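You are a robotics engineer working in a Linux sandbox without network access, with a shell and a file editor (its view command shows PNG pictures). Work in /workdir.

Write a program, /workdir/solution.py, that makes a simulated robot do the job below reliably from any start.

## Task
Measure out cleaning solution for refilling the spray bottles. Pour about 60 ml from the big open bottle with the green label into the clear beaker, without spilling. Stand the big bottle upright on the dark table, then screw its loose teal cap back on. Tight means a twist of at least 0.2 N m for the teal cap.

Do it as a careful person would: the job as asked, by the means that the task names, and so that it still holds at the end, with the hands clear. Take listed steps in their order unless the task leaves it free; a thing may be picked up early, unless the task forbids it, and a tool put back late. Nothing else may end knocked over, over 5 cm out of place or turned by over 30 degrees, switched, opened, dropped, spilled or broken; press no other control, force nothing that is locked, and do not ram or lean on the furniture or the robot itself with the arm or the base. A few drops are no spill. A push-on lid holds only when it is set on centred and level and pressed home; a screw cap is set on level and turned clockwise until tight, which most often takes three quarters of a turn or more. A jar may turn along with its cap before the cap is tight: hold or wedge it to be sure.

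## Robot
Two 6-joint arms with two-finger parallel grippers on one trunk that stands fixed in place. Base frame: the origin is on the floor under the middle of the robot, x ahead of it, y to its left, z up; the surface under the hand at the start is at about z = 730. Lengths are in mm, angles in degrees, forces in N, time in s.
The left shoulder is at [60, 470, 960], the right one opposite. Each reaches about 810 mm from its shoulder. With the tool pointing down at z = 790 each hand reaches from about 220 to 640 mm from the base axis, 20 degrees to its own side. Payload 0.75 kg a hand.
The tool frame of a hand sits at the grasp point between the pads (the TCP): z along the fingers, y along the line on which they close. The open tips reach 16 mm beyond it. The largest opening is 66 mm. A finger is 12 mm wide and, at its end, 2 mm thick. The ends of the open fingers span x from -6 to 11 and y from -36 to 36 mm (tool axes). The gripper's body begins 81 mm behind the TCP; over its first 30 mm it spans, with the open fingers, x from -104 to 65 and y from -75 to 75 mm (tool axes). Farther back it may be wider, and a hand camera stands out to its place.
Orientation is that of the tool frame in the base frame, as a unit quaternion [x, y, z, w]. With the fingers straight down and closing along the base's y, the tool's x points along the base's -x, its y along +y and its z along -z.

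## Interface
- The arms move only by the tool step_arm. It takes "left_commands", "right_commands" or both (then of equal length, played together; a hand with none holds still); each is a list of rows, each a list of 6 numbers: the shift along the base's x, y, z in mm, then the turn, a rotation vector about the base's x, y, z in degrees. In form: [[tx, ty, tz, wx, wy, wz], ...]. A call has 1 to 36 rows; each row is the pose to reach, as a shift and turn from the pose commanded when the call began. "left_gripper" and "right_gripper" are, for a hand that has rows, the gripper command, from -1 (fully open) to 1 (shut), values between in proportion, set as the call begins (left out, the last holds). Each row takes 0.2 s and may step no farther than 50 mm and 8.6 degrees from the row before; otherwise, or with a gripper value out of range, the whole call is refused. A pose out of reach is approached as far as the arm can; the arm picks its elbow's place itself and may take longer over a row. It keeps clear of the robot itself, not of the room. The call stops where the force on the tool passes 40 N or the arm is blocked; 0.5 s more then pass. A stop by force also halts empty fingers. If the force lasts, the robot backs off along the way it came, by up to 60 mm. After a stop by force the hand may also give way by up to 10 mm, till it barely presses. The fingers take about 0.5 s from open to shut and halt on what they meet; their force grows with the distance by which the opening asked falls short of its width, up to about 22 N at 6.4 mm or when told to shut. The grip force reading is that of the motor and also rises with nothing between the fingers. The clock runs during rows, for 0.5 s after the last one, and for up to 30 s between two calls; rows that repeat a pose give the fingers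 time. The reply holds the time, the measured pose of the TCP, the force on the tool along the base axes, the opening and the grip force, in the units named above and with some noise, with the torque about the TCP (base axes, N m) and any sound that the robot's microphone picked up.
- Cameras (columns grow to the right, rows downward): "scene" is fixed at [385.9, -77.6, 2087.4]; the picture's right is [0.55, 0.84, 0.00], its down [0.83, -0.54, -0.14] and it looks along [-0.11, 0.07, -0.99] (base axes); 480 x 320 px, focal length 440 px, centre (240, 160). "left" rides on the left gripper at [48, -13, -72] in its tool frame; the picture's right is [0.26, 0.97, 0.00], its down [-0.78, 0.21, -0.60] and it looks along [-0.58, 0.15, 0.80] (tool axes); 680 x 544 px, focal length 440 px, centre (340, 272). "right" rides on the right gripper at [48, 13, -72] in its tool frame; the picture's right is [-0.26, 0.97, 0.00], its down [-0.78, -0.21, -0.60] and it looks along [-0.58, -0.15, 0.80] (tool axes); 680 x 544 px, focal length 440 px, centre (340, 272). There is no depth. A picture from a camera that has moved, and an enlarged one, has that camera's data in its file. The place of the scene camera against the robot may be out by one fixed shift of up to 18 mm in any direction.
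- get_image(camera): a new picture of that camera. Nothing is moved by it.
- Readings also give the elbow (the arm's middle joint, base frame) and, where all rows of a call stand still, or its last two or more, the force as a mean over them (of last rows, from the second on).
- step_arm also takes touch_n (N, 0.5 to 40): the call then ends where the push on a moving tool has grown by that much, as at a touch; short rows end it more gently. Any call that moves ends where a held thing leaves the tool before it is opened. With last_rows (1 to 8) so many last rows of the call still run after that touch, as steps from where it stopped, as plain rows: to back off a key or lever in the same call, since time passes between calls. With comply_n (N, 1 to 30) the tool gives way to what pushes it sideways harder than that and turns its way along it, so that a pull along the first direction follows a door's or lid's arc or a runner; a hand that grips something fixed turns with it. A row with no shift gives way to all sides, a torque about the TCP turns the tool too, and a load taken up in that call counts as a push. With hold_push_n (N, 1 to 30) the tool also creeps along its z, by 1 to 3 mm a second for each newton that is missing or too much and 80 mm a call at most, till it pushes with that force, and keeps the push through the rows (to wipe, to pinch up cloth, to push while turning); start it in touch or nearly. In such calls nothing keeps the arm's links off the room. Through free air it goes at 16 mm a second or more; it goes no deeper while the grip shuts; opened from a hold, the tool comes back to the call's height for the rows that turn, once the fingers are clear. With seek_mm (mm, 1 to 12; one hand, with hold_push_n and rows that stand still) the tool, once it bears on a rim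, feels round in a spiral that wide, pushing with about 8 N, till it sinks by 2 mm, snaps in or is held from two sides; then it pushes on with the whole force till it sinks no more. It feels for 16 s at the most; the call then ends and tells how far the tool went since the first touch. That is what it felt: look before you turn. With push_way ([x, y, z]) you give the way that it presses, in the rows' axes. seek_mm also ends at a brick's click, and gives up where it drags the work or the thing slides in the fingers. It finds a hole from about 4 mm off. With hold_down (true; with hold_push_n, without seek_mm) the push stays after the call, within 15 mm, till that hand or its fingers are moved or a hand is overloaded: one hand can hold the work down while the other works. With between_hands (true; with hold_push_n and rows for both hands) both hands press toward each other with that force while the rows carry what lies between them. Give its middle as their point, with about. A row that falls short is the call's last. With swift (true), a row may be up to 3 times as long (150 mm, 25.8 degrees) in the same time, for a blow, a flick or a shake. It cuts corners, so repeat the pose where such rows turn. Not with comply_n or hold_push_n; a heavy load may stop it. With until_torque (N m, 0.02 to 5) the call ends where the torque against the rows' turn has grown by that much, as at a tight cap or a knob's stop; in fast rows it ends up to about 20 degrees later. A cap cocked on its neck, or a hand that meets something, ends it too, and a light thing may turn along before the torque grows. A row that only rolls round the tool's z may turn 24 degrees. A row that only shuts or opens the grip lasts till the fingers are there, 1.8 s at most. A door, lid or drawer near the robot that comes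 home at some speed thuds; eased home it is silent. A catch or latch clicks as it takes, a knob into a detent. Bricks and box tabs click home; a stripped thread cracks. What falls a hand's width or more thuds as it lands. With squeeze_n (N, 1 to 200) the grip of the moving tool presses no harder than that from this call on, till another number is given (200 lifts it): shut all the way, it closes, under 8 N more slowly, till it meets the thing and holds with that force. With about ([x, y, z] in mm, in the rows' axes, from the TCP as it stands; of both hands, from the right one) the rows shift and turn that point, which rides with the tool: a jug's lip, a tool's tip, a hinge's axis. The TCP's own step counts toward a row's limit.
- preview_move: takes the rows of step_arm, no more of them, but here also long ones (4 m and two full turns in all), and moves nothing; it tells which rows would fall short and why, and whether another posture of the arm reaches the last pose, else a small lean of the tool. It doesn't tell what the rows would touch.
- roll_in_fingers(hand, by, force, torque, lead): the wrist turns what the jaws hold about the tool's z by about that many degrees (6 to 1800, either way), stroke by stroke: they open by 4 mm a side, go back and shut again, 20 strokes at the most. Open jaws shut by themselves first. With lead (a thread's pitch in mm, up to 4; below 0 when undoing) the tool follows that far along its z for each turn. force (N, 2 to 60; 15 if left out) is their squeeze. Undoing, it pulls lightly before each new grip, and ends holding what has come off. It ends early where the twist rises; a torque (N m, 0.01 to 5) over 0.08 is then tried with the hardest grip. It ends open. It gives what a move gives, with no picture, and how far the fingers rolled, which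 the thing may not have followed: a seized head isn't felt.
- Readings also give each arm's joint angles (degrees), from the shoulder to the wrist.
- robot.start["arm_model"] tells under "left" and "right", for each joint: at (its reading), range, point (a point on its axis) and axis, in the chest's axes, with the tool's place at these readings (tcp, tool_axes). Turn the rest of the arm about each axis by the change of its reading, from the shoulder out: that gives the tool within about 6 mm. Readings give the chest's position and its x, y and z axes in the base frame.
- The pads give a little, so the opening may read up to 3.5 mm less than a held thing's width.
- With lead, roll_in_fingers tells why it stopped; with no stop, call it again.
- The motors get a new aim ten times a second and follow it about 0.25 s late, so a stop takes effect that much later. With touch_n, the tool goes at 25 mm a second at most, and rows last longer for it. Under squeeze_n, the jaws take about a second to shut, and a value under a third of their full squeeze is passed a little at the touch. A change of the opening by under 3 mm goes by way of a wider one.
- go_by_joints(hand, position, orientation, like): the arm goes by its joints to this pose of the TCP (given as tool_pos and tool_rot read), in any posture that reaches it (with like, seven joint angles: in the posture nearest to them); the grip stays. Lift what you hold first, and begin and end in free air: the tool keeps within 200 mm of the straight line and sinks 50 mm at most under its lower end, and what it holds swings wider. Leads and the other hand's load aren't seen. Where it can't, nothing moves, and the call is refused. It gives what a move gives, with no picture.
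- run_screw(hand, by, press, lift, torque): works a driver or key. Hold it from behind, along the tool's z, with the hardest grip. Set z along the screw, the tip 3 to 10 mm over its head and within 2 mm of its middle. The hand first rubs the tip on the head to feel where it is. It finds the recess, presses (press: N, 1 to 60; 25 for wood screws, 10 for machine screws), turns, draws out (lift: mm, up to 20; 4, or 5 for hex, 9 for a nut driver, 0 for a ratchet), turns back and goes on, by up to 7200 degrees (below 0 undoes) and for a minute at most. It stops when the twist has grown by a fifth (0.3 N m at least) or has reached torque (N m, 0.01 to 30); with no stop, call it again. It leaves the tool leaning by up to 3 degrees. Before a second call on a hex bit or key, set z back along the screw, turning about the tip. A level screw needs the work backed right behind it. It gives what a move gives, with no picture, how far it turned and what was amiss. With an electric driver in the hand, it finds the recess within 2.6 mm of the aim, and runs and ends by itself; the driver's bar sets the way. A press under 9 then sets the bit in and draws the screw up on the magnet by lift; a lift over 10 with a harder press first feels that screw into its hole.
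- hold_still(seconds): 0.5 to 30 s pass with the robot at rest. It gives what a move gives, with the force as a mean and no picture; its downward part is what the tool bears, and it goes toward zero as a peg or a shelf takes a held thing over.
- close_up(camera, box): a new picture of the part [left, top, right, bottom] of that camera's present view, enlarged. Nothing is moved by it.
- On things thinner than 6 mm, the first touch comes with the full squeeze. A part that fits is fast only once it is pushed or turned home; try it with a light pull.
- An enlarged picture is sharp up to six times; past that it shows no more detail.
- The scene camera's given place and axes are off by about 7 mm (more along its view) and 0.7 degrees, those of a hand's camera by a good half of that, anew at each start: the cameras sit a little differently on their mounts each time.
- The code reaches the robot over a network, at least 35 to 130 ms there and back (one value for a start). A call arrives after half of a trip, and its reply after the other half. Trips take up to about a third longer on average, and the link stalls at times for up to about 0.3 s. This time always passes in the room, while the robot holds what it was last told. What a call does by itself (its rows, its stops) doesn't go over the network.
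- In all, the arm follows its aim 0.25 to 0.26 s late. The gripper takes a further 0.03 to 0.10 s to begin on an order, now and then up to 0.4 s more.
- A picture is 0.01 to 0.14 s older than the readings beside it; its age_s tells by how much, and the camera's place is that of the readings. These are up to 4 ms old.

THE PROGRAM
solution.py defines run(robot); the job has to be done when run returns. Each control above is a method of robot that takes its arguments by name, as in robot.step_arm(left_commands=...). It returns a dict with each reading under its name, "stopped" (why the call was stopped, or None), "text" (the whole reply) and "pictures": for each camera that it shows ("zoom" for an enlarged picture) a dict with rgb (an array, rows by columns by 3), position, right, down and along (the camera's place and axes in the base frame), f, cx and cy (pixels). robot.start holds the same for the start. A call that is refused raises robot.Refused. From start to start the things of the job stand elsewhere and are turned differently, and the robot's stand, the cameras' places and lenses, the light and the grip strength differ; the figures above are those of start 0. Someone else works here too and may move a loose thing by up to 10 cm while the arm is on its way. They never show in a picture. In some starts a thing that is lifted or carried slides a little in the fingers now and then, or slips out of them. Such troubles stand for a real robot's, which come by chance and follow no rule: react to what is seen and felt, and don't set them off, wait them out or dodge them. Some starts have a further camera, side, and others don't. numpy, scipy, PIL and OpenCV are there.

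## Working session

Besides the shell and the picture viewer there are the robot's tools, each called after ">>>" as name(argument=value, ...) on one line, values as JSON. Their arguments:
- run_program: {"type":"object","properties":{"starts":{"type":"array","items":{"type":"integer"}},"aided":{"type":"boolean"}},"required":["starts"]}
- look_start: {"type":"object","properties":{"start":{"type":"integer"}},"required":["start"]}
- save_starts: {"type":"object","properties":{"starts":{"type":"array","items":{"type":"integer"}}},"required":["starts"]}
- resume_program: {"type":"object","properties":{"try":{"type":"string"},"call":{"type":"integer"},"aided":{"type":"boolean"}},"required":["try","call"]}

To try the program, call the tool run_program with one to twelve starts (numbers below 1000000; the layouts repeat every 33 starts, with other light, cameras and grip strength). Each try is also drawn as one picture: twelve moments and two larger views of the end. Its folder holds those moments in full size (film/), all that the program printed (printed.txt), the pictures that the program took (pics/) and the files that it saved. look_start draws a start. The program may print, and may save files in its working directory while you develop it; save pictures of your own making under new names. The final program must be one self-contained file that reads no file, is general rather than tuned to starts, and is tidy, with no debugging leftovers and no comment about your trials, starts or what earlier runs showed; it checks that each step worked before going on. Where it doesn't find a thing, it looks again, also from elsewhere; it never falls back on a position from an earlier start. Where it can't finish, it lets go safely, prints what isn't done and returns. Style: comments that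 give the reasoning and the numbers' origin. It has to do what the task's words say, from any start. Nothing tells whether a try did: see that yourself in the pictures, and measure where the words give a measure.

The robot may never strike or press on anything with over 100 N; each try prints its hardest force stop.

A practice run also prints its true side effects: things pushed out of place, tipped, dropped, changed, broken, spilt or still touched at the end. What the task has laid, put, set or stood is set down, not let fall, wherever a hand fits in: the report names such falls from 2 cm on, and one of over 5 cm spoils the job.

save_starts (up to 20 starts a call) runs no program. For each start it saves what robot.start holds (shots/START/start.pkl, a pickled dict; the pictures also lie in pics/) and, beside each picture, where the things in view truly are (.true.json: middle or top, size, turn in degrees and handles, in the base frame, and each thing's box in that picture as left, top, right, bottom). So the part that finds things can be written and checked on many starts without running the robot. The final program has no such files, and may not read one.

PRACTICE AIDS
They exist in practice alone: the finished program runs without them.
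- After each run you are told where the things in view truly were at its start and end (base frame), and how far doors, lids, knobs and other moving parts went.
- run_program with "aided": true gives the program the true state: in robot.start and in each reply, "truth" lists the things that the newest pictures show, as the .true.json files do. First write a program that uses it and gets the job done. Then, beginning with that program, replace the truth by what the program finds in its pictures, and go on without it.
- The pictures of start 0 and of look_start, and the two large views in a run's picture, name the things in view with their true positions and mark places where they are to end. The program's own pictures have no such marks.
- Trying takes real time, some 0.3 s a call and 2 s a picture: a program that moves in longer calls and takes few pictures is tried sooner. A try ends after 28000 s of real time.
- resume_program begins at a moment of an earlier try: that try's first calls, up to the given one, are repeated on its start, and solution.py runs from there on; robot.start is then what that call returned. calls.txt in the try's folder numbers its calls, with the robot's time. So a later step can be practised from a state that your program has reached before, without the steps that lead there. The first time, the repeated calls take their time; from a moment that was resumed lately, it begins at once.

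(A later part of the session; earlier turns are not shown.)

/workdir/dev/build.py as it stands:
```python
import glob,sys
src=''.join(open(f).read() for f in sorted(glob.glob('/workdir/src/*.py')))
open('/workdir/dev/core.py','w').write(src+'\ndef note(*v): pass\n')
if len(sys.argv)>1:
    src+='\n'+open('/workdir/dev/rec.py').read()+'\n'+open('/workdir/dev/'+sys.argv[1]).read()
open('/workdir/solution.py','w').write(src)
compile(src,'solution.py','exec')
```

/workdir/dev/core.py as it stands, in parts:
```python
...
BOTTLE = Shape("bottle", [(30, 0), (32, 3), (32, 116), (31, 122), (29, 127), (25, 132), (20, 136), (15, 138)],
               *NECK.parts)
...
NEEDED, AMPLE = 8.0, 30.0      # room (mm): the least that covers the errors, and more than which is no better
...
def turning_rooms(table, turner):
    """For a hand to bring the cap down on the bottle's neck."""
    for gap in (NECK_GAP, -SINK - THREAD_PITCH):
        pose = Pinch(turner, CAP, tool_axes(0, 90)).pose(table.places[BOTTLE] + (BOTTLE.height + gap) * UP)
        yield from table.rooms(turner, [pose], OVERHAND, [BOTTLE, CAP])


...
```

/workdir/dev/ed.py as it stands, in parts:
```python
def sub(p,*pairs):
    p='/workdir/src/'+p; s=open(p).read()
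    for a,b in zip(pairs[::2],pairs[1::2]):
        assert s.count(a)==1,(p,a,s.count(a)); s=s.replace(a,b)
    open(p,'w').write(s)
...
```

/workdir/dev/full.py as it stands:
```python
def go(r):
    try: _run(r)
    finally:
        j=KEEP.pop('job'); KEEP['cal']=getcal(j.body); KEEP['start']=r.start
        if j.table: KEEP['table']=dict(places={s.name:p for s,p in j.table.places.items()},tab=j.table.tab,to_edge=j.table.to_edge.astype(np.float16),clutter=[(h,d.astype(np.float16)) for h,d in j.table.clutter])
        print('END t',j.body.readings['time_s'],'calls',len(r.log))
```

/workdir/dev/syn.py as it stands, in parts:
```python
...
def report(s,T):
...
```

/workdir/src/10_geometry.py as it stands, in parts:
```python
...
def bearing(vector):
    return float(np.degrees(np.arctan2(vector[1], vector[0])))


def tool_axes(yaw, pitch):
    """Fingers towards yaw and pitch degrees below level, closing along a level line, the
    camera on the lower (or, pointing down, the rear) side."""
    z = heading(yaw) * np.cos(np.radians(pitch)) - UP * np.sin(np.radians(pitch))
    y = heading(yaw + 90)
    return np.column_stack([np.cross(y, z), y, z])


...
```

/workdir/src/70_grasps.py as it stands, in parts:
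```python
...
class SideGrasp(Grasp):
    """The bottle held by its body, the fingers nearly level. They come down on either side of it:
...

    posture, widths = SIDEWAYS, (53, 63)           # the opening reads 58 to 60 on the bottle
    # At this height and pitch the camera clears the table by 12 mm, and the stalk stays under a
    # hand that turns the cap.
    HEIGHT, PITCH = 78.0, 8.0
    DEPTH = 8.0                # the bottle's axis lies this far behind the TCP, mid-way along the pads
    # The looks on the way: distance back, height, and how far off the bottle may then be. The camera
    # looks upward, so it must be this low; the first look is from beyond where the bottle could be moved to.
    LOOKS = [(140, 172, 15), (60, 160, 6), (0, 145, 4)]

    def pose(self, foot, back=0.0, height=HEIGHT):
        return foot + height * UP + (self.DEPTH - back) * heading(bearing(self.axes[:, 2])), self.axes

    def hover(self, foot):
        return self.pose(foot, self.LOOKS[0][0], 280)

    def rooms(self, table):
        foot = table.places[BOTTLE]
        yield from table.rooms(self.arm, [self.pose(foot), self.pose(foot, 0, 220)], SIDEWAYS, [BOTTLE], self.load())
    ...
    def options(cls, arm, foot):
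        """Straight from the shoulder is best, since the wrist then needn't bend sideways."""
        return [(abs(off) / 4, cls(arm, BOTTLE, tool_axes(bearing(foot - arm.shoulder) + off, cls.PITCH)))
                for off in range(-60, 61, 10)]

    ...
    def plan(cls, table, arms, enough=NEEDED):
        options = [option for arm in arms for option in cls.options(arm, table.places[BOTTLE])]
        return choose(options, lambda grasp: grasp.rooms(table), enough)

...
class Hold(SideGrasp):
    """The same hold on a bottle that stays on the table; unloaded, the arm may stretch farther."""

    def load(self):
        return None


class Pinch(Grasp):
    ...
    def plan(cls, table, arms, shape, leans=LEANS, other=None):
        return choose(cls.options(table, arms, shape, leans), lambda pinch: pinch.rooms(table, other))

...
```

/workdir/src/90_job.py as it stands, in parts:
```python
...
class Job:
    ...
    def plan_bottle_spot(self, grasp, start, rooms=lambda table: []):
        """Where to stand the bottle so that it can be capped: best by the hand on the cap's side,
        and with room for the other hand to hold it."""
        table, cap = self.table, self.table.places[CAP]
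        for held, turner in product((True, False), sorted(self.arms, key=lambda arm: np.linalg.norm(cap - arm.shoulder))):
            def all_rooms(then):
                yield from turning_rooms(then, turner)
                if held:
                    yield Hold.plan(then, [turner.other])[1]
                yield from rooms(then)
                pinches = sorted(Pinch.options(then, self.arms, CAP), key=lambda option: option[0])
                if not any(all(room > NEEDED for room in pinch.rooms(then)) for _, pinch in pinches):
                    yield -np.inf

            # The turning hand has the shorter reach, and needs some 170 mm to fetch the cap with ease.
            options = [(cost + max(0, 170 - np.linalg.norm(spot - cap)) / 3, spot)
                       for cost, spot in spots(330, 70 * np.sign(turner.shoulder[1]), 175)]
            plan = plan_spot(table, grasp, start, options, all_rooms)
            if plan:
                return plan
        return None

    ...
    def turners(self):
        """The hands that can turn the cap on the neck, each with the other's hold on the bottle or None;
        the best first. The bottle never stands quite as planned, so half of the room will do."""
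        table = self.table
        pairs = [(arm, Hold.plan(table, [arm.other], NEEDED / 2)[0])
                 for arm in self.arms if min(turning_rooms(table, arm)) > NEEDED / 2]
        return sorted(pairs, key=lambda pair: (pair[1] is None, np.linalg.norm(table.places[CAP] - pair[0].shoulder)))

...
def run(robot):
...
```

```bash
cd /workdir && (timeout 550 python3 dev/syn.py [12,14,16,18,20,22] > /tmp/s1.txt 2>&1 & timeout 550 python3 dev/syn.py [24,26,28,30,32] > /tmp/s2.txt 2>&1; wait; cat /tmp/s1.txt /tmp/s2.txt); cat dev/map.py; cat dev/sm.py
```

```text
12 take bot Sr86; POUR r room 16 s-1 off -10 q[79, 8, -35]; put 280,-20 e117; take bot Hl107; take cap Pr91 3s
14 take bot Sl89; POUR l room 8 s1 off 0 q[147, -22, -81]; put 255,-120 e76; take cap Pr78; put 375,-270 e123; take bot Hl78; take cap Pr115 14s
16 take bot Pr95; put 305,-70 e94; take bot Sl99; POUR l room 25 s1 off 0 q[101, -15, -48]; put 330,-70 e100; take bot Hl99; take cap Pr118 9s
18 take bot Sr99; POUR r room 10 s-1 off -10 q[73, 9, -31]; put 330,-70 e127; take bot Hl96; take cap Pr109 9s
20 take bot Sr103; POUR r room 25 s-1 off 0 q[91, -15, -42]; put 330,-70 e123; take bot Hl99; take cap Pr110 5s
22 take bot Sl102; POUR l room 25 s1 off 0 q[96, -15, -45]; put 305,-45 e103; take bot Hl99; take cap Pr102 5s
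24 take bot Sr131; POUR r room 10 s-1 off 0 q[92, -15, -43]; put 330,-70 e123; take bot Hl96; take cap Pr114 7s
26 take bot Sr131; POUR r room 25 s-1 off 0 q[103, -15, -49]; put 305,-145 e130; take bot Hl79; take cap Pr119 7s
28 take bot Sr107; POUR r room 24 s-1 off 0 q[87, -15, -40]; put 280,-70 e121; take cap Pr116; put 325,-270 e137; take bot Hl101; take cap Pr125 6s
30 take bot Sl102; POUR l room 16 s-1 off -60 q[102, -83, -75]; put 305,-20 e87; take cap Pr82; put 350,-270 e132; take bot Hl105; take cap Pr120 8s
32 take bot Sl83; POUR l room 19 s1 off 0 q[93, -15, -43]; put 330,-70 e100; take bot Hl96; take cap Pr122 2s
# capping spots: python3 dev/map.py LAYOUT|RUN r|l [side-elbow over-elbow]
import sys; sys.path.insert(0,'dev')
A=sys.argv[:]; sys.argv=['x','0']
from syn import *
def kept(run):
    import lg
    L,b,view=lg.restore(run); K=pickle.load(open(glob.glob(f'/workdir/runs/{run}*')[0]+'/keep.pkl','rb'))['table']
    T=Table.__new__(Table); T.body=b; T.doubts={}; T.tab=K['tab']; T.to_edge=K['to_edge'].astype(np.float32); T.clutter=[(h,d.astype(np.float32)) for h,d in K['clutter']]
    T.places={s:K['places'][s.name] for s in (BOTTLE,CAP,BEAKER)}
    return T
if __name__=='__main__':
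  T=table(int(A[1])) if len(A[1])<3 else kept(A[1]); arms=T.body.arms; print({s.name:p[:2] for s,p in T.places.items()})
  if len(A)>3:
    def ease(self,angles,loaded):
        spare=np.minimum(angles-self.limits[:,0],self.limits[:,1]-angles)[JOINTS].min()
        return min(4*spare,2*(abs(angles[5])-8),angles[3]-(float(A[3]) if angles[5]<0 else float(A[4])))
    core.Arm.ease=ease
  ys=range(160,-201,-20); xs=range(445,229,-20)
  def lim(g):
    m=30
    for r in g:
        m=min(m,r)
        if m<0: break
    return m
  for h in A[2]:
    a=arms['left' if h=='l' else 'right']; print('turner',h); print('     '+' '.join('%4d'%y for y in ys))
    def f(p):
        t=T.imagine(BOTTLE,p)
        if t.standing_room(BOTTLE)<10: return '   x'
        r=lim(turning_rooms(t,a))
        if r<0: return '   .'
        q=Hold.plan(t,[a.other],0)[1]
        return '   -' if q<0 else '%4d'%min(r,q)
    for x in xs: print('%4d '%x+' '.join(f(above((x,y),0)) for y in ys))
# compact summary of runs: python3 dev/sm.py RUNPREFIX
import sys,glob,re
for d in sorted(glob.glob(f'/workdir/runs/{sys.argv[1]}*')):
    try: N=open(d+'/notes.txt').read().splitlines()
    except Exception: continue
    out=[]; turns=[]; seat=0; lows={}
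    def nums(l): return [float(x) for x in re.findall(r'-?\d+\.?\d*',l)]
    for l in N:
        w=l.split(); k=w[0]
        if k=='pour' and w[1] in('left','right'): out.append('POUR '+w[1][0]+w[2]+' r'+w[3]+' '+''.join(w[5:-1]))
        elif k=='move': out.append(' '.join(w[:4])+str([int(x) for x in nums(l)[-3:-1]]))
        elif k=='rest': out.append('ml '+w[1])
        elif k=='cap': out.append('CAP '+' '.join(w[1:]))
        elif k=='turn': turns.append(nums(l))
        elif k=='pressed': seat+=1
        elif k in('STOP','FAILURE','jump'): out.append(l[:150])
        elif k=='slid': out.append(l)
        elif k=='mouth': out.append('mouth '+str([round(x) for x in nums(l)[1:4]])+w[-1])
        elif k=='put' and max(map(abs,nums(l)))>4: out.append(l)
        elif k=='held': h=nums(l)[1:]
        elif k=='locate':
            n=nums(l); lows[w[1]]=min(lows.get(w[1],1),n[-1])
            if max(map(abs,n[1:4]))>7: out.append(l)
    if turns: out.append(f'seat x{seat} held{h} turned {turns[-1][0]} tw {[t[1] for t in turns[-5:]]} firm {turns[-1][-1]}')
    print(d.split('start')[-1],'|',' | '.join(out),'| low',lows)
```

```bash
cd /workdir && cat dev/ed.py && python3 - <<'E'
import sys; sys.path.insert(0,'dev')
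from ed import *
sub('70_grasps.py','''        return [(abs(off) / 4, cls(arm, BOTTLE, tool_axes(bearing(foot - arm.shoulder) + off, cls.PITCH)))
                for off in range(-60, 61, 10)]''','''        return [(abs(off) / 4, cls(arm, BOTTLE, tool_axes(bearing(foot - arm.shoulder) + off, cls.PITCH)))
                for off in cls.OFFSETS]''',
'''    LOOKS = [(140, 172, 15), (60, 160, 6), (0, 145, 4)]
''','''    LOOKS = [(140, 172, 15), (60, 160, 6), (0, 145, 4)]
    OFFSETS = range(-60, 61, 10)       # of the fingers' bearing from that of the arm
''',
'''stretch farther."""

''','''stretch farther."""

    OFFSETS = sorted({*SideGrasp.OFFSETS, *range(-24, 25, 3)})     # it has to pass between the plate and the beaker

''')
sub('90_job.py','''        and with room for the other hand to hold it."""''','''        and with room for the other hand to hold it, even if that is tight."""''',
'''        for held, turner in product((True, False), sorted(self.arms, key=lambda arm: np.linalg.norm(cap - arm.shoulder))):
            def all_rooms(then):
                yield from turning_rooms(then, turner)
                if held:
                    yield Hold.plan(then, [turner.other])[1]
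''','''        turners = sorted(self.arms, key=lambda arm: np.linalg.norm(cap - arm.shoulder))
        for holder_needs, turner in product((NEEDED, NEEDED / 2, None), turners):
            def all_rooms(then):
                yield from turning_rooms(then, turner)
                if holder_needs:
                    yield Hold.plan(then, [turner.other], holder_needs)[1] + NEEDED - holder_needs
''',
'''        the best first. The bottle never stands quite as planned, so half of the room will do."""
        table = self.table
        pairs = [(arm, Hold.plan(table, [arm.other], NEEDED / 2)[0])
''','''        the best first. The bottle never stands quite as planned, so less room will do."""
        table = self.table
        pairs = [(arm, Hold.plan(table, [arm.other], 0)[0])
''')
E
python3 dev/build.py full.py && cd dev && timeout 500 python3 -c "
import sys,cProfile,pstats; sys.argv=['x','0']
from syn import *
cProfile.run('report(10,table(10))','/tmp/p.prof')
pstats.Stats('/tmp/p.prof').sort_stats('cumtime').print_stats(22)
" | cut -c1-170 | tail -34
```

```text
def sub(p,*pairs):
    p='/workdir/src/'+p; s=open(p).read()
    for a,b in zip(pairs[::2],pairs[1::2]):
        assert s.count(a)==1,(p,a,s.count(a)); s=s.replace(a,b)
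    open(p,'w').write(s)
def cut(p,a,b,new):
    p='/workdir/src/'+p; s=open(p).read(); assert s.count(a)==1,(p,a,s.count(a)); i=s.index(a); j=s.index(b,i+1) if b else len(s)
    open(p,'w').write(s[:i]+new+s[j:])
10 take bot Sr131; POUR r room 17 s-1 off -10 q[110, 3, -53]; put 280,-195 e136; take cap Pr116; put 350,-295 e130; take bot Hl68; take cap Pr123 31s
Tue Dec 22 00:28:26 2026    /tmp/p.prof

         11373692 function calls (11373242 primitive calls) in 31.685 seconds

   Ordered by: cumulative time
   List reduced from 339 to 22 due to restriction <22>

   ncalls  tottime  percall  cumtime  percall filename:lineno(function)
        1    0.000    0.000   31.686   31.686 {built-in method builtins.exec}
        1    0.000    0.000   31.686   31.686 <string>:1(<module>)
        1    0.000    0.000   31.153   31.153 /workdir/dev/syn.py:31(report)
   260/12    0.038    0.000   30.989    2.582 /workdir/dev/core.py:1048(choose)
    13980    0.256    0.000   30.302    0.002 /workdir/dev/core.py:976(rooms)
        2    0.000    0.000   28.394   14.197 /workdir/dev/core.py:1278(plan_spot)
      954    0.002    0.000   27.948    0.029 /workdir/dev/core.py:1281(all_rooms)
     5732    0.115    0.000   23.242    0.004 /workdir/dev/core.py:257(solve)
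     5732    1.130    0.000   23.106    0.004 /workdir/dev/core.py:243(inverse)
        1    0.000    0.000   18.852   18.852 /workdir/dev/core.py:1733(prepare_capping)
        1    0.000    0.000   18.026   18.026 /workdir/dev/core.py:1716(move_cap)
    41901    4.732    0.000   16.886    0.000 /workdir/dev/core.py:231(forward)
        1    0.000    0.000   11.372   11.372 /workdir/dev/core.py:1631(plan_bottle_spot)
      320    0.001    0.000   10.938    0.034 /workdir/dev/core.py:1637(all_rooms)
       24    0.001    0.000    9.763    0.407 /workdir/dev/core.py:1093(plan_setting)
     1886    0.003    0.000    9.744    0.005 /workdir/dev/core.py:1098(rooms)
   279641    0.779    0.000    8.732    0.000 /workdir/dev/core.py:28(turn)
      101    0.001    0.000    8.657    0.086 /workdir/dev/core.py:1253(plan)
     3043    0.009    0.000    8.349    0.003 /workdir/dev/core.py:1180(rooms)
       47    0.000    0.000    8.247    0.175 /workdir/dev/core.py:1192(plan)
   279641    7.829    0.000    7.829    0.000 {Rodrigues}
       98    0.000    0.000    7.498    0.077 /workdir/dev/core.py:1724(<lambda>)
```

>>> run_program(starts=[175,171,168,179,169,170])

```text
start 175: the program ran to its end; ended at 685 s after 555 calls; force stops 1, the hardest at 40 N; side effects: none; picture: runs/034_start175/film.png
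truly, at the start (base frame, mm): solution bottle middle [301.0, -118.0, 808.0], turned 40.0 degrees; lab beaker middle [339.0, 33.0, 777.0], turned 6.0 degrees; dark table top [650.0, 92.0, 730.0], turned 180.0 degrees; white spray button middle [472.0, -355.0, 839.0], slid to -0.0 (shut 0.0, open 5.0); flip lid of the solution bottle middle [360.0, -200.0, 750.0], turned to -0.0 degrees (shut 0.0, open 150.0); white spray head middle [472.0, -355.0, 807.0], turned 70.0 degrees; teal cap middle [360.0, -200.0, 740.0], turned 180.0 degrees; pink spray button middle [542.0, -381.0, 837.0], slid to -0.0 (shut 0.0, open 5.0)
truly, at the end (base frame, mm): solution bottle middle [260.0, -39.0, 808.0], turned 165.0 degrees; lab beaker middle [339.0, 33.0, 777.0], turned 6.0 degrees; dark table top [650.0, 92.0, 730.0], turned 180.0 degrees; white spray button middle [472.0, -355.0, 839.0], slid to -0.0 (shut 0.0, open 5.0); white spray head middle [472.0, -355.0, 807.0], turned 70.0 degrees; blue spray button middle [520.0, 450.0, 837.0], slid to -0.0 (shut 0.0, open 5.0); blue spray head middle [520.0, 450.0, 805.0], turned 0.0 degrees; pink spray button middle [542.0, -381.0, 837.0], slid to -0.0 (shut 0.0, open 5.0); pink spray head middle [542.0, -381.0, 805.0], turned -140.0 degrees; white-topped spray bottle middle [472.0, -355.0, 777.0], turned 70.0 degrees; blue-topped spray bottle middle [520.0, 450.0, 776.0], turned 0.0 degrees; dip tube of the white head middle [471.0, -351.0, 756.0], turned to -0.1 degrees (shut -32.0, open 32.0); purple spray button middle [599.0, -373.0, 837.0], slid to -0.0 (shut 0.0, open 5.0); purple spray head middle [599.0, -373.0, 805.0], turned -30.0 degrees; pink-topped spray bottle middle [542.0, -381.0, 776.0], turned -140.0 degrees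; green spray button middle [630.0, 470.0, 839.0], slid to -0.0 (shut 0.0, open 5.0)
truly, parts that move: white spray button slides from 0 (shut) to 5 (open) mm: -0 at the start, -0 to -0 on the way, -0 at the end; flip lid of the solution bottle turns from 0 (shut) to 150 (open) degrees: -0 at the start, -0 to -0 on the way, -0 at the end; pink spray button slides from 0 (shut) to 5 (open) mm: -0 at the start, -0 to -0 on the way, -0 at the end; green spray button slides from 0 (shut) to 5 (open) mm: -0 at the start, -0 to -0 on the way, -0 at the end; dip tube of the white head turns from -32 (shut) to 32 (open) degrees: -0.1 at the start, -0.1 to -0.1 on the way, -0.1 at the end; purple spray button slides from 0 (shut) to 5 (open) mm: -0 at the start, -0 to -0 on the way, -0 at the end; dip tube of the pink head turns from -32 (shut) to 32 (open) degrees: -0.1 at the start, -0.1 to -0.1 on the way, -0.1 at the end; blue spray button slides from 0 (shut) to 5 (open) mm: -0 at the start, -0 to -0 on the way, -0 at the end
Attempt 1: the cap doesn't get tight
Not done: the cap isn't screwed on tight.
END t 685.1 calls 556

start 171: the program ran to its end; ended at 464 s after 383 calls; force stops 0; side effects: none; picture: runs/034_start171/film.png
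truly, at the start (base frame, mm): solution bottle middle [347.0, -70.0, 808.0], turned -16.0 degrees; lab beaker middle [378.0, 91.0, 777.0], turned -175.0 degrees; dark table top [650.0, 92.0, 730.0], turned 180.0 degrees; white spray button middle [336.0, -355.0, 839.0], slid to -0.0 (shut 0.0, open 5.0); white spray head middle [336.0, -355.0, 807.0], turned 70.0 degrees; flip lid of the solution bottle middle [224.0, -200.0, 750.0], turned to -0.0 degrees (shut 0.0, open 150.0); pink spray button middle [406.0, -381.0, 837.0], slid to -0.0 (shut 0.0, open 5.0); pink spray head middle [406.0, -381.0, 805.0], turned -140.0 degrees; white-topped spray bottle middle [336.0, -355.0, 777.0], turned 70.0 degrees; dip tube of the white head middle [335.0, -351.0, 756.0], turned to -0.1 degrees (shut -32.0, open 32.0); pink-topped spray bottle middle [406.0, -381.0, 776.0], turned -140.0 degrees; dip tube of the pink head middle [409.0, -379.0, 756.0], turned to -0.1 degrees (shut -32.0, open 32.0); purple-topped spray bottle middle [463.0, -373.0, 776.0], turned -30.0 degrees; dip tube of the purple head middle [459.0, -375.0, 756.0], turned to -0.1 degrees (shut -32.0, open 32.0)
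truly, at the end (base frame, mm): solution bottle middle [304.0, -68.0, 808.0], turned -9.0 degrees; lab beaker middle [378.0, 91.0, 777.0], turned -175.0 degrees; white spray button middle [336.0, -355.0, 839.0], slid to -0.0 (shut 0.0, open 5.0); pink spray button middle [406.0, -381.0, 837.0], slid to -0.0 (shut 0.0, open 5.0); white spray head middle [336.0, -355.0, 807.0], turned 70.0 degrees; pink spray head middle [406.0, -381.0, 805.0], turned -140.0 degrees; purple spray button middle [463.0, -373.0, 837.0], slid to -0.0 (shut 0.0, open 5.0); purple spray head middle [463.0, -373.0, 805.0], turned -30.0 degrees; white-topped spray bottle middle [336.0, -355.0, 777.0], turned 70.0 degrees; pink-topped spray bottle middle [406.0, -381.0, 776.0], turned -140.0 degrees; dip tube of the white head middle [335.0, -351.0, 756.0], turned to -0.1 degrees (shut -32.0, open 32.0); purple-topped spray bottle middle [463.0, -373.0, 776.0], turned -30.0 degrees; dip tube of the purple head middle [459.0, -375.0, 756.0], turned to -0.1 degrees (shut -32.0, open 32.0)
truly, parts that move: white spray button slides from 0 (shut) to 5 (open) mm: -0 at the start, -0 to -0 on the way, -0 at the end; flip lid of the solution bottle turns from 0 (shut) to 150 (open) degrees: -0 at the start, -0 to -0 on the way, -0 at the end; pink spray button slides from 0 (shut) to 5 (open) mm: -0 at the start, -0 to -0 on the way, -0 at the end; dip tube of the white head turns from -32 (shut) to 32 (open) degrees: -0.1 at the start, -0.1 to -0.1 on the way, -0.1 at the end; dip tube of the pink head turns from -32 (shut) to 32 (open) degrees: -0.1 at the start, -0.1 to -0.1 on the way, -0.1 at the end; dip tube of the purple head turns from -32 (shut) to 32 (open) degrees: -0.1 at the start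, -0.1 to -0.1 on the way, -0.1 at the end; blue spray button slides from 0 (shut) to 5 (open) mm: -0 at the start, -0 to -0 on the way, -0 at the end; green spray button slides from 0 (shut) to 5 (open) mm: -0 at the start, -0 to -0 on the way, -0 at the end
Done: 66 ml are in the beaker, and the bottle stands capped.
END t 463.3 calls 384

start 168: the program ran to its end; ended at 459 s after 338 calls; force stops 0; side effects: none; picture: runs/034_start168/film.png
truly, at the start (base frame, mm): solution bottle middle [577.0, 126.0, 808.0], turned 64.0 degrees; lab beaker middle [518.0, 255.0, 777.0], turned 2.0 degrees; dark table top [650.0, 92.0, 730.0], turned -180.0 degrees; white spray button middle [512.0, -174.0, 839.0], slid to -0.0 (shut 0.0, open 5.0); white spray head middle [512.0, -174.0, 807.0], turned 70.0 degrees; flip lid of the solution bottle middle [400.0, -20.0, 750.0], turned to -0.0 degrees (shut 0.0, open 150.0); teal cap middle [400.0, -20.0, 740.0], turned -180.0 degrees; white-topped spray bottle middle [512.0, -174.0, 777.0], turned 70.0 degrees; pink spray button middle [583.0, -201.0, 837.0], slid to -0.0 (shut 0.0, open 5.0); dip tube of the white head middle [511.0, -170.0, 756.0], turned to -0.1 degrees (shut -32.0, open 32.0); pink spray head middle [583.0, -201.0, 805.0], turned -140.0 degrees; purple spray button middle [639.0, -192.0, 837.0], slid to -0.0 (shut 0.0, open 5.0); pink-topped spray bottle middle [583.0, -201.0, 776.0], turned -140.0 degrees; purple spray head middle [639.0, -192.0, 805.0], turned -30.0 degrees; dip tube of the pink head middle [586.0, -199.0, 756.0], turned to -0.1 degrees (shut -32.0, open 32.0); purple-topped spray bottle middle [639.0, -192.0, 776.0], turned -30.0 degrees
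truly, at the end (base frame, mm): solution bottle middle [281.0, -149.0, 808.0], turned -31.0 degrees; lab beaker middle [518.0, 255.0, 777.0], turned 2.0 degrees; dark table top [650.0, 92.0, 730.0], turned -180.0 degrees; blue spray button middle [520.0, 450.0, 837.0], slid to -0.0 (shut 0.0, open 5.0); blue spray head middle [520.0, 450.0, 805.0], turned 0.0 degrees; flip lid of the solution bottle middle [281.0, -149.0, 893.0], turned to -0.0 degrees (shut 0.0, open 150.0); teal cap middle [281.0, -149.0, 883.0], turned -155.0 degrees; blue-topped spray bottle middle [520.0, 450.0, 776.0], turned 0.0 degrees; green spray button middle [630.0, 470.0, 839.0], slid to -0.0 (shut 0.0, open 5.0); green spray head middle [630.0, 470.0, 807.0], turned -120.0 degrees; white spray button middle [512.0, -174.0, 839.0], slid to -0.0 (shut 0.0, open 5.0)
truly, parts that move: white spray button slides from 0 (shut) to 5 (open) mm: -0 at the start, -0 to -0 on the way, -0 at the end; flip lid of the solution bottle turns from 0 (shut) to 150 (open) degrees: -0 at the start, -0 to -0 on the way, -0 at the end; pink spray button slides from 0 (shut) to 5 (open) mm: -0 at the start, -0 to -0 on the way, -0 at the end; dip tube of the white head turns from -32 (shut) to 32 (open) degrees: -0.1 at the start, -0.1 to -0.1 on the way, -0.1 at the end; purple spray button slides from 0 (shut) to 5 (open) mm: -0 at the start, -0 to -0 on the way, -0 at the end; dip tube of the pink head turns from -32 (shut) to 32 (open) degrees: -0.1 at the start, -0.1 to -0.1 on the way, -0.1 at the end; blue spray button slides from 0 (shut) to 5 (open) mm: -0 at the start, -0 to -0 on the way, -0 at the end; green spray button slides from 0 (shut) to 5 (open) mm: -0 at the start, -0 to -0 on the way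, -0 at the end
Done: 62 ml are in the beaker, and the bottle stands capped.
END t 458.4 calls 339

start 179: the program ran to its end; ended at 530 s after 402 calls; force stops 0; side effects: none; picture: runs/034_start179/film.png
truly, at the start (base frame, mm): solution bottle middle [450.0, 129.0, 808.0], turned -92.0 degrees; lab beaker middle [339.0, 216.0, 777.0], turned 116.0 degrees; dark table top [650.0, 42.0, 730.0], turned 180.0 degrees; blue spray button middle [520.0, 400.0, 837.0], slid to -0.0 (shut 0.0, open 5.0); blue spray head middle [520.0, 400.0, 805.0], turned 0.0 degrees; flip lid of the solution bottle middle [400.0, -52.0, 750.0], turned to -0.0 degrees (shut 0.0, open 150.0); teal cap middle [400.0, -52.0, 740.0], turned 180.0 degrees; blue-topped spray bottle middle [520.0, 400.0, 776.0], turned 0.0 degrees; white spray button middle [512.0, -207.0, 839.0], slid to -0.0 (shut 0.0, open 5.0); green spray button middle [630.0, 420.0, 839.0], slid to -0.0 (shut 0.0, open 5.0); white spray head middle [512.0, -207.0, 807.0], turned 70.0 degrees; green spray head middle [630.0, 420.0, 807.0], turned -120.0 degrees; white-topped spray bottle middle [512.0, -207.0, 777.0], turned 70.0 degrees; green-topped spray bottle middle [630.0, 420.0, 777.0], turned -120.0 degrees; dip tube of the white head middle [511.0, -203.0, 756.0], turned to -0.1 degrees (shut -32.0, open 32.0); dip tube of the green head middle [629.0, 416.0, 756.0], turned to -0.1 degrees (shut -32.0, open 32.0)
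truly, at the end (base frame, mm): solution bottle middle [276.0, -145.0, 808.0], turned -106.0 degrees; lab beaker middle [339.0, 216.0, 777.0], turned 116.0 degrees; flip lid of the solution bottle middle [275.0, -145.0, 893.0], turned to -0.0 degrees (shut 0.0, open 150.0); teal cap middle [276.0, -145.0, 883.0], turned -125.0 degrees; white spray button middle [512.0, -207.0, 839.0], slid to -0.0 (shut 0.0, open 5.0); white spray head middle [512.0, -207.0, 807.0], turned 70.0 degrees
truly, parts that move: blue spray button slides from 0 (shut) to 5 (open) mm: -0 at the start, -0 to -0 on the way, -0 at the end; flip lid of the solution bottle turns from 0 (shut) to 150 (open) degrees: -0 at the start, -0 to -0 on the way, -0 at the end; white spray button slides from 0 (shut) to 5 (open) mm: -0 at the start, -0 to -0 on the way, -0 at the end; green spray button slides from 0 (shut) to 5 (open) mm: -0 at the start, -0 to -0 on the way, -0 at the end; dip tube of the white head turns from -32 (shut) to 32 (open) degrees: -0.1 at the start, -0.1 to -0.1 on the way, -0.1 at the end; dip tube of the green head turns from -32 (shut) to 32 (open) degrees: -0.1 at the start, -0.1 to -0.1 on the way, -0.1 at the end; pink spray button slides from 0 (shut) to 5 (open) mm: -0 at the start, -0 to -0 on the way, -0 at the end; purple spray button slides from 0 (shut) to 5 (open) mm: -0 at the start, -0 to -0 on the way, -0 at the end
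Done: 64 ml are in the beaker, and the bottle stands capped.
END t 529.3 calls 403

start 169: the program ran to its end; ended at 184 s after 115 calls; force stops 4, the hardest at 40 N; side effects: beaker tipped; beaker was pushed out of place; solution bottle is still touched; picture: runs/034_start169/film.png
truly, at the start (base frame, mm): solution bottle middle [254.0, -112.0, 808.0], turned -69.0 degrees; lab beaker middle [422.0, -11.0, 777.0], turned 109.0 degrees; dark table top [650.0, 92.0, 730.0], turned 180.0 degrees; white spray button middle [381.0, -355.0, 839.0], slid to -0.0 (shut 0.0, open 5.0); white spray head middle [381.0, -355.0, 807.0], turned 70.0 degrees; pink spray button middle [451.0, -381.0, 837.0], slid to -0.0 (shut 0.0, open 5.0); pink spray head middle [451.0, -381.0, 805.0], turned -140.0 degrees; purple spray button middle [508.0, -373.0, 837.0], slid to -0.0 (shut 0.0, open 5.0); purple spray head middle [508.0, -373.0, 805.0], turned -30.0 degrees; white-topped spray bottle middle [381.0, -355.0, 777.0], turned 70.0 degrees; dip tube of the white head middle [380.0, -351.0, 756.0], turned to -0.1 degrees (shut -32.0, open 32.0); pink-topped spray bottle middle [451.0, -381.0, 776.0], turned -140.0 degrees; dip tube of the pink head middle [454.0, -379.0, 756.0], turned to -0.1 degrees (shut -32.0, open 32.0); purple-topped spray bottle middle [508.0, -373.0, 776.0], turned -30.0 degrees; dip tube of the purple head middle [504.0, -375.0, 756.0], turned to -0.1 degrees (shut -32.0, open 32.0); flip lid of the solution bottle middle [268.0, -200.0, 750.0], turned to -0.0 degrees (shut 0.0, open 150.0)
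truly, at the end (base frame, mm): solution bottle middle [258.0, 110.0, 809.0], turned -64.0 degrees; lab beaker middle [517.0, -12.0, 763.0], turned 117.0 degrees; dark table top [650.0, 92.0, 730.0], turned 180.0 degrees; white spray button middle [381.0, -355.0, 839.0], slid to -0.0 (shut 0.0, open 5.0); white spray head middle [381.0, -355.0, 807.0], turned 70.0 degrees; flip lid of the solution bottle middle [268.0, -200.0, 750.0], turned to -0.0 degrees (shut 0.0, open 150.0); pink spray button middle [451.0, -381.0, 837.0], slid to -0.0 (shut 0.0, open 5.0); teal cap middle [268.0, -200.0, 740.0], turned 180.0 degrees; pink spray head middle [451.0, -381.0, 805.0], turned -140.0 degrees; purple spray button middle [508.0, -373.0, 837.0], slid to -0.0 (shut 0.0, open 5.0); white-topped spray bottle middle [381.0, -355.0, 777.0], turned 70.0 degrees; purple spray head middle [508.0, -373.0, 805.0], turned -30.0 degrees; dip tube of the white head middle [380.0, -351.0, 756.0], turned to -0.1 degrees (shut -32.0, open 32.0); pink-topped spray bottle middle [451.0, -381.0, 776.0], turned -140.0 degrees; dip tube of the pink head middle [454.0, -379.0, 756.0], turned to -0.1 degrees (shut -32.0, open 32.0); purple-topped spray bottle middle [508.0, -373.0, 776.0], turned -30.0 degrees
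truly, parts that move: white spray button slides from 0 (shut) to 5 (open) mm: -0 at the start, -0 to -0 on the way, -0 at the end; pink spray button slides from 0 (shut) to 5 (open) mm: -0 at the start, -0 to -0 on the way, -0 at the end; purple spray button slides from 0 (shut) to 5 (open) mm: -0 at the start, -0 to -0 on the way, -0 at the end; dip tube of the white head turns from -32 (shut) to 32 (open) degrees: -0.1 at the start, -0.1 to -0.1 on the way, -0.1 at the end; dip tube of the pink head turns from -32 (shut) to 32 (open) degrees: -0.1 at the start, -0.1 to -0.1 on the way, -0.1 at the end; dip tube of the purple head turns from -32 (shut) to 32 (open) degrees: -0.1 at the start, -0.1 to -0.1 on the way, -0.1 at the end; flip lid of the solution bottle turns from 0 (shut) to 150 (open) degrees: -0 at the start, -0 to -0 on the way, -0 at the end; blue spray button slides from 0 (shut) to 5 (open) mm: -0 at the start, -0 to -0 on the way, -0 at the end
Attempt 1: the beaker isn't where it was
While clearing the hands: the left arm was stopped: stopped in row 10 (left hand): the force on the tool passed its limit at 40 N (the readings are from after the stop); the commanded pose is now the measured one
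While clearing the hands: the left arm was stopped: stopped in row 4 (left hand): the force on the tool passed its limit at 40 N (the readings are from after the stop); the commanded pose is now the measured one
While clearing the hands: the left arm was stopped: stopped in row 4 (left hand): the force on the tool passed its limit at 40 N (the readings are from after the stop); the commanded pose is now the measured one
While clearing the hands: the left arm was stopped: stopped in row 4 (left hand): the force on the tool passed its limit at 40 N (the readings are from after the stop); the commanded pose is now the measured one
Not done: a hand found no safe way to let go and withdraw.
Not done: the beaker holds about 0 ml, not 60.
Not done: the cap isn't screwed on tight.
END t 184.0 calls 116

start 170: the program ran to its end; ended at 337 s after 295 calls; force stops 0; side effects: none; picture: runs/034_start170/film.png
truly, at the start (base frame, mm): solution bottle middle [455.0, -46.0, 808.0], turned 141.0 degrees; lab beaker middle [488.0, 111.0, 777.0], turned 78.0 degrees; dark table top [650.0, 92.0, 730.0], turned 180.0 degrees; flip lid of the solution bottle middle [400.0, -274.0, 750.0], turned to -0.0 degrees (shut 0.0, open 150.0); teal cap middle [400.0, -274.0, 740.0], turned 180.0 degrees; white spray button middle [512.0, -429.0, 839.0], slid to -0.0 (shut 0.0, open 5.0); white spray head middle [512.0, -429.0, 807.0], turned 70.0 degrees
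truly, at the end (base frame, mm): solution bottle middle [333.0, -65.0, 808.0], turned 118.0 degrees; lab beaker middle [488.0, 111.0, 777.0], turned 78.0 degrees; dark table top [650.0, 92.0, 730.0], turned 180.0 degrees; white spray button middle [512.0, -429.0, 839.0], slid to -0.0 (shut 0.0, open 5.0); white spray head middle [512.0, -429.0, 807.0], turned 70.0 degrees; pink spray button middle [583.0, -456.0, 837.0], slid to -0.0 (shut 0.0, open 5.0); white-topped spray bottle middle [512.0, -429.0, 777.0], turned 70.0 degrees; pink spray head middle [583.0, -456.0, 805.0], turned -140.0 degrees; blue-topped spray bottle middle [520.0, 450.0, 776.0], turned 0.0 degrees; dip tube of the white head middle [511.0, -425.0, 756.0], turned to -0.1 degrees (shut -32.0, open 32.0); purple spray button middle [639.0, -447.0, 837.0], slid to -0.0 (shut 0.0, open 5.0); pink-topped spray bottle middle [583.0, -456.0, 776.0], turned -140.0 degrees; purple spray head middle [639.0, -447.0, 805.0], turned -30.0 degrees; dip tube of the pink head middle [586.0, -455.0, 756.0], turned to -0.1 degrees (shut -32.0, open 32.0)
truly, parts that move: flip lid of the solution bottle turns from 0 (shut) to 150 (open) degrees: -0 at the start, -0 to -0 on the way, -0 at the end; white spray button slides from 0 (shut) to 5 (open) mm: -0 at the start, -0 to -0 on the way, -0 at the end; pink spray button slides from 0 (shut) to 5 (open) mm: -0 at the start, -0 to -0 on the way, -0 at the end; dip tube of the white head turns from -32 (shut) to 32 (open) degrees: -0.1 at the start, -0.1 to -0.1 on the way, -0.1 at the end; purple spray button slides from 0 (shut) to 5 (open) mm: -0 at the start, -0 to -0 on the way, -0 at the end; dip tube of the pink head turns from -32 (shut) to 32 (open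) degrees: -0.1 at the start, -0.1 to -0.1 on the way, -0.1 at the end; blue spray button slides from 0 (shut) to 5 (open) mm: -0 at the start, -0 to -0 on the way, -0 at the end; green spray button slides from 0 (shut) to 5 (open) mm: -0 at the start, -0 to -0 on the way, -0 at the end
Done: 64 ml are in the beaker, and the bottle stands capped.
END t 337.2 calls 296
```

```bash
cd /workdir; python3 dev/sm.py 034; cat runs/034_start169/notes.txt | cut -c1-200
```

```text
168 | POUR l1 r11.28 [280.-145. | mouth [-1, 2, 0]0.54 | ml 61.55 | move cap right [[350, -270] | CAP right 75.0 held | slid 3.8 | seat x1 held[0.78, -0.44, 4.11, 0.77] turned 460.0 tw [0.25, 0.32, 0.32, 0.4, 0.37] firm 8.0 | low {'bottle': 0.43, 'cap': 0.61, 'beaker': 0.65}
169 | POUR l1 r11.67 [330.-45. | locate bottle 81 [-2.67 -8.67  2.  ] 0.61 | locate beaker 98 [-8.89 -3.11  0.  ] 0.16 | FAILURE 98 the beaker isn't where it was | STOP left 103 [ 36.41  37.95   0.   122.62 -83.8  -84.04  18.51] stopped in row 10 (left hand): the force on the tool passed its limit at 40 N (the re | STOP left 107 [ 36.5   37.18   0.   124.48 -81.38 -83.11  17.4 ] stopped in row 4 (left hand): the force on the tool passed its limit at 40 N (the rea | STOP left 111 [ 36.46  37.4    0.   124.11 -81.72 -83.71  17.59] stopped in row 4 (left hand): the force on the tool passed its limit at 40 N (the rea | STOP left 115 [ 36.48  36.83   0.   124.7  -82.21 -83.44  17.9 ] stopped in row 4 (left hand): the force on the tool passed its limit at 40 N (the rea | low {'bottle': 0.41, 'cap': 0.65, 'beaker': 0.16}
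170 | POUR l1 r22.5 [330.-70. | mouth [3, -1, -4]0.47 | mouth [0, 0, 0]0.46 | ml 63.59 | CAP right 75.0 held | locate bottle 200 [-2.31  9.72 -2.5 ] 0.59 | locate bottle 204 [ 2.78 -8.33  0.56] 0.57 | slid -0.15 | seat x1 held[1.0, -0.22, -1.0, 0.77] turned 445.0 tw [0.1, -0.02, 0.23, 0.35, 0.4] firm 2.0 | low {'bottle': 0.46, 'cap': 0.66, 'beaker': 0.57}
171 | move bottle Pinch right[305, -70] | POUR r-1 r12.7 [305.-70. | locate bottle 110 [ 4.54 11.11  1.85] 0.47 | locate bottle 114 [-1.67 -7.89  0.89] 0.53 | mouth [2, 2, 0]0.38 | mouth [2, -1, -4]0.39 | ml 65.63 | move cap right [-0.57[325, -195] | CAP right -105.0 held | slid 2.78 | seat x2 held[-2.33, -0.33, 2.0, 0.75] turned 460.0 tw [0.34, 0.39, 0.31, 0.35, 0.5] firm 8.0 | low {'bottle': 0.43, 'cap': 0.52, 'beaker': 0.57}
175 | POUR r-1 r16.79 [255.-45. | locate bottle 81 [2.78 7.44 0.22] 0.45 | mouth [-1, 2, -6]0.4 | mouth [0, 0, 0]0.41 | ml 62.23 | CAP right -90.0 FREE | slid 1.93 | slid 1.21 | slid -3.28 | STOP right 359 [65.6  24.06  0.   89.37 -1.49 62.16 54.12] stopped in row 2 (right hand): the force on the tool passed its limit at 40 N (the readings | slid 0.98 | slid 3.84 | slid 5.34 | slid 7.73 | FAILURE 549 the cap doesn't get tight | seat x1 held[0.89, -0.33, 1.89, 0.79] turned 1450.0 tw [0.13, 0.02, 0.07, -0.02, 0.11] firm 26.0 | low {'bottle': 0.33, 'cap': 0.59, 'beaker': 0.58}
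179 | move bottle Pinch left[255, -95] | POUR l1 r13.51 [280.-145. | mouth [4, -1, -3]0.48 | mouth [0, 0, 0]0.5 | ml 63.59 | put [-0.3  -1.38  6.06] | move cap right [[350, -270] | CAP right 75.0 held | slid -1.15 | seat x1 held[0.78, -0.22, -0.44, 0.82] turned 475.0 tw [0.25, 0.33, 0.34, 0.31, 0.67] firm 14.0 | low {'bottle': 0.47, 'cap': 0.61, 'beaker': 0.73}
seen bottle 1.0
locate bottle 68 [-0.19  0.    0.  ] 0.82
seen cap 1.0
locate cap 69 [ 0.19 -2.22  0.  ] 0.65
seen beaker 1.0
locate beaker 70 [0.   0.37 0.  ] 0.66
places [ 254.31 -110.5   730.  ] [ 269.69 -198.22  730.  ] [419.5   -5.13 730.  ] tab 77.87
pour left 1 11.67 spot [330. -45. 730.]
seen bottle 1.0
locate bottle 73 [0. 0. 0.] 0.82
seen cap 1.0
locate cap 74 [0.  0.3 0. ] 0.67
seen beaker 0.68
locate beaker 75 [ 0.15 -0.44  0.  ] 0.75
locate bottle 77 [ 3.15  5.28 -1.67] 0.62
seen cap 1.0
locate cap 78 [0. 0. 0.] 0.67
seen beaker 0.78
locate beaker 79 [0.3  0.15 0.  ] 0.7
locate bottle 81 [-2.67 -8.67  2.  ] 0.61
seen cap 1.0
locate cap 82 [0. 0. 0.] 0.67
seen beaker 0.35
locate bottle 85 [-0.44 -1.78  2.89] 0.41
over [-1.37 -0.17  0.43]
down [-0.75 -0.41  0.76]
close bottle 58.0
seen cap 1.0
locate cap 89 [0. 0. 0.] 0.67
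seen beaker 0.92
locate beaker 90 [-0.3  0.3  0. ] 0.67
seen cap 1.0
locate cap 94 [0. 0. 0.] 0.65
seen beaker 0.3
seen cap 1.0
locate cap 97 [ 0.   -0.15  0.  ] 0.65
seen beaker 1.0
locate beaker 98 [-8.89 -3.11  0.  ] 0.16
FAILURE 98 the beaker isn't where it was
seen cap 1.0
locate cap 100 [0. 0. 0.] 0.65
seen cap 1.0
locate cap 102 [0. 0. 0.] 0.66
STOP left 103 [ 36.41  37.95   0.   122.62 -83.8  -84.04  18.51] stopped in row 10 (left hand): the force on the tool passed its limit at 40 N (the readings are from after the stop); the commanded pos
seen cap 1.0
locate cap 104 [0. 0. 0.] 0.65
seen cap 1.0
locate cap 106 [0. 0. 0.] 0.66
STOP left 107 [ 36.5   37.18   0.   124.48 -81.38 -83.11  17.4 ] stopped in row 4 (left hand): the force on the tool passed its limit at 40 N (the readings are from after the stop); the commanded pose
seen cap 1.0
locate cap 108 [0. 0. 0.] 0.65
seen cap 1.0
locate cap 110 [0. 0. 0.] 0.65
STOP left 111 [ 36.46  37.4    0.   124.11 -81.72 -83.71  17.59] stopped in row 4 (left hand): the force on the tool passed its limit at 40 N (the readings are from after the stop); the commanded pose
seen cap 1.0
locate cap 112 [0. 0. 0.] 0.66
seen cap 1.0
locate cap 114 [0. 0. 0.] 0.65
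STOP left 115 [ 36.48  36.83   0.   124.7  -82.21 -83.44  17.9 ] stopped in row 4 (left hand): the force on the tool passed its limit at 40 N (the readings are from after the stop); the commanded pose
```

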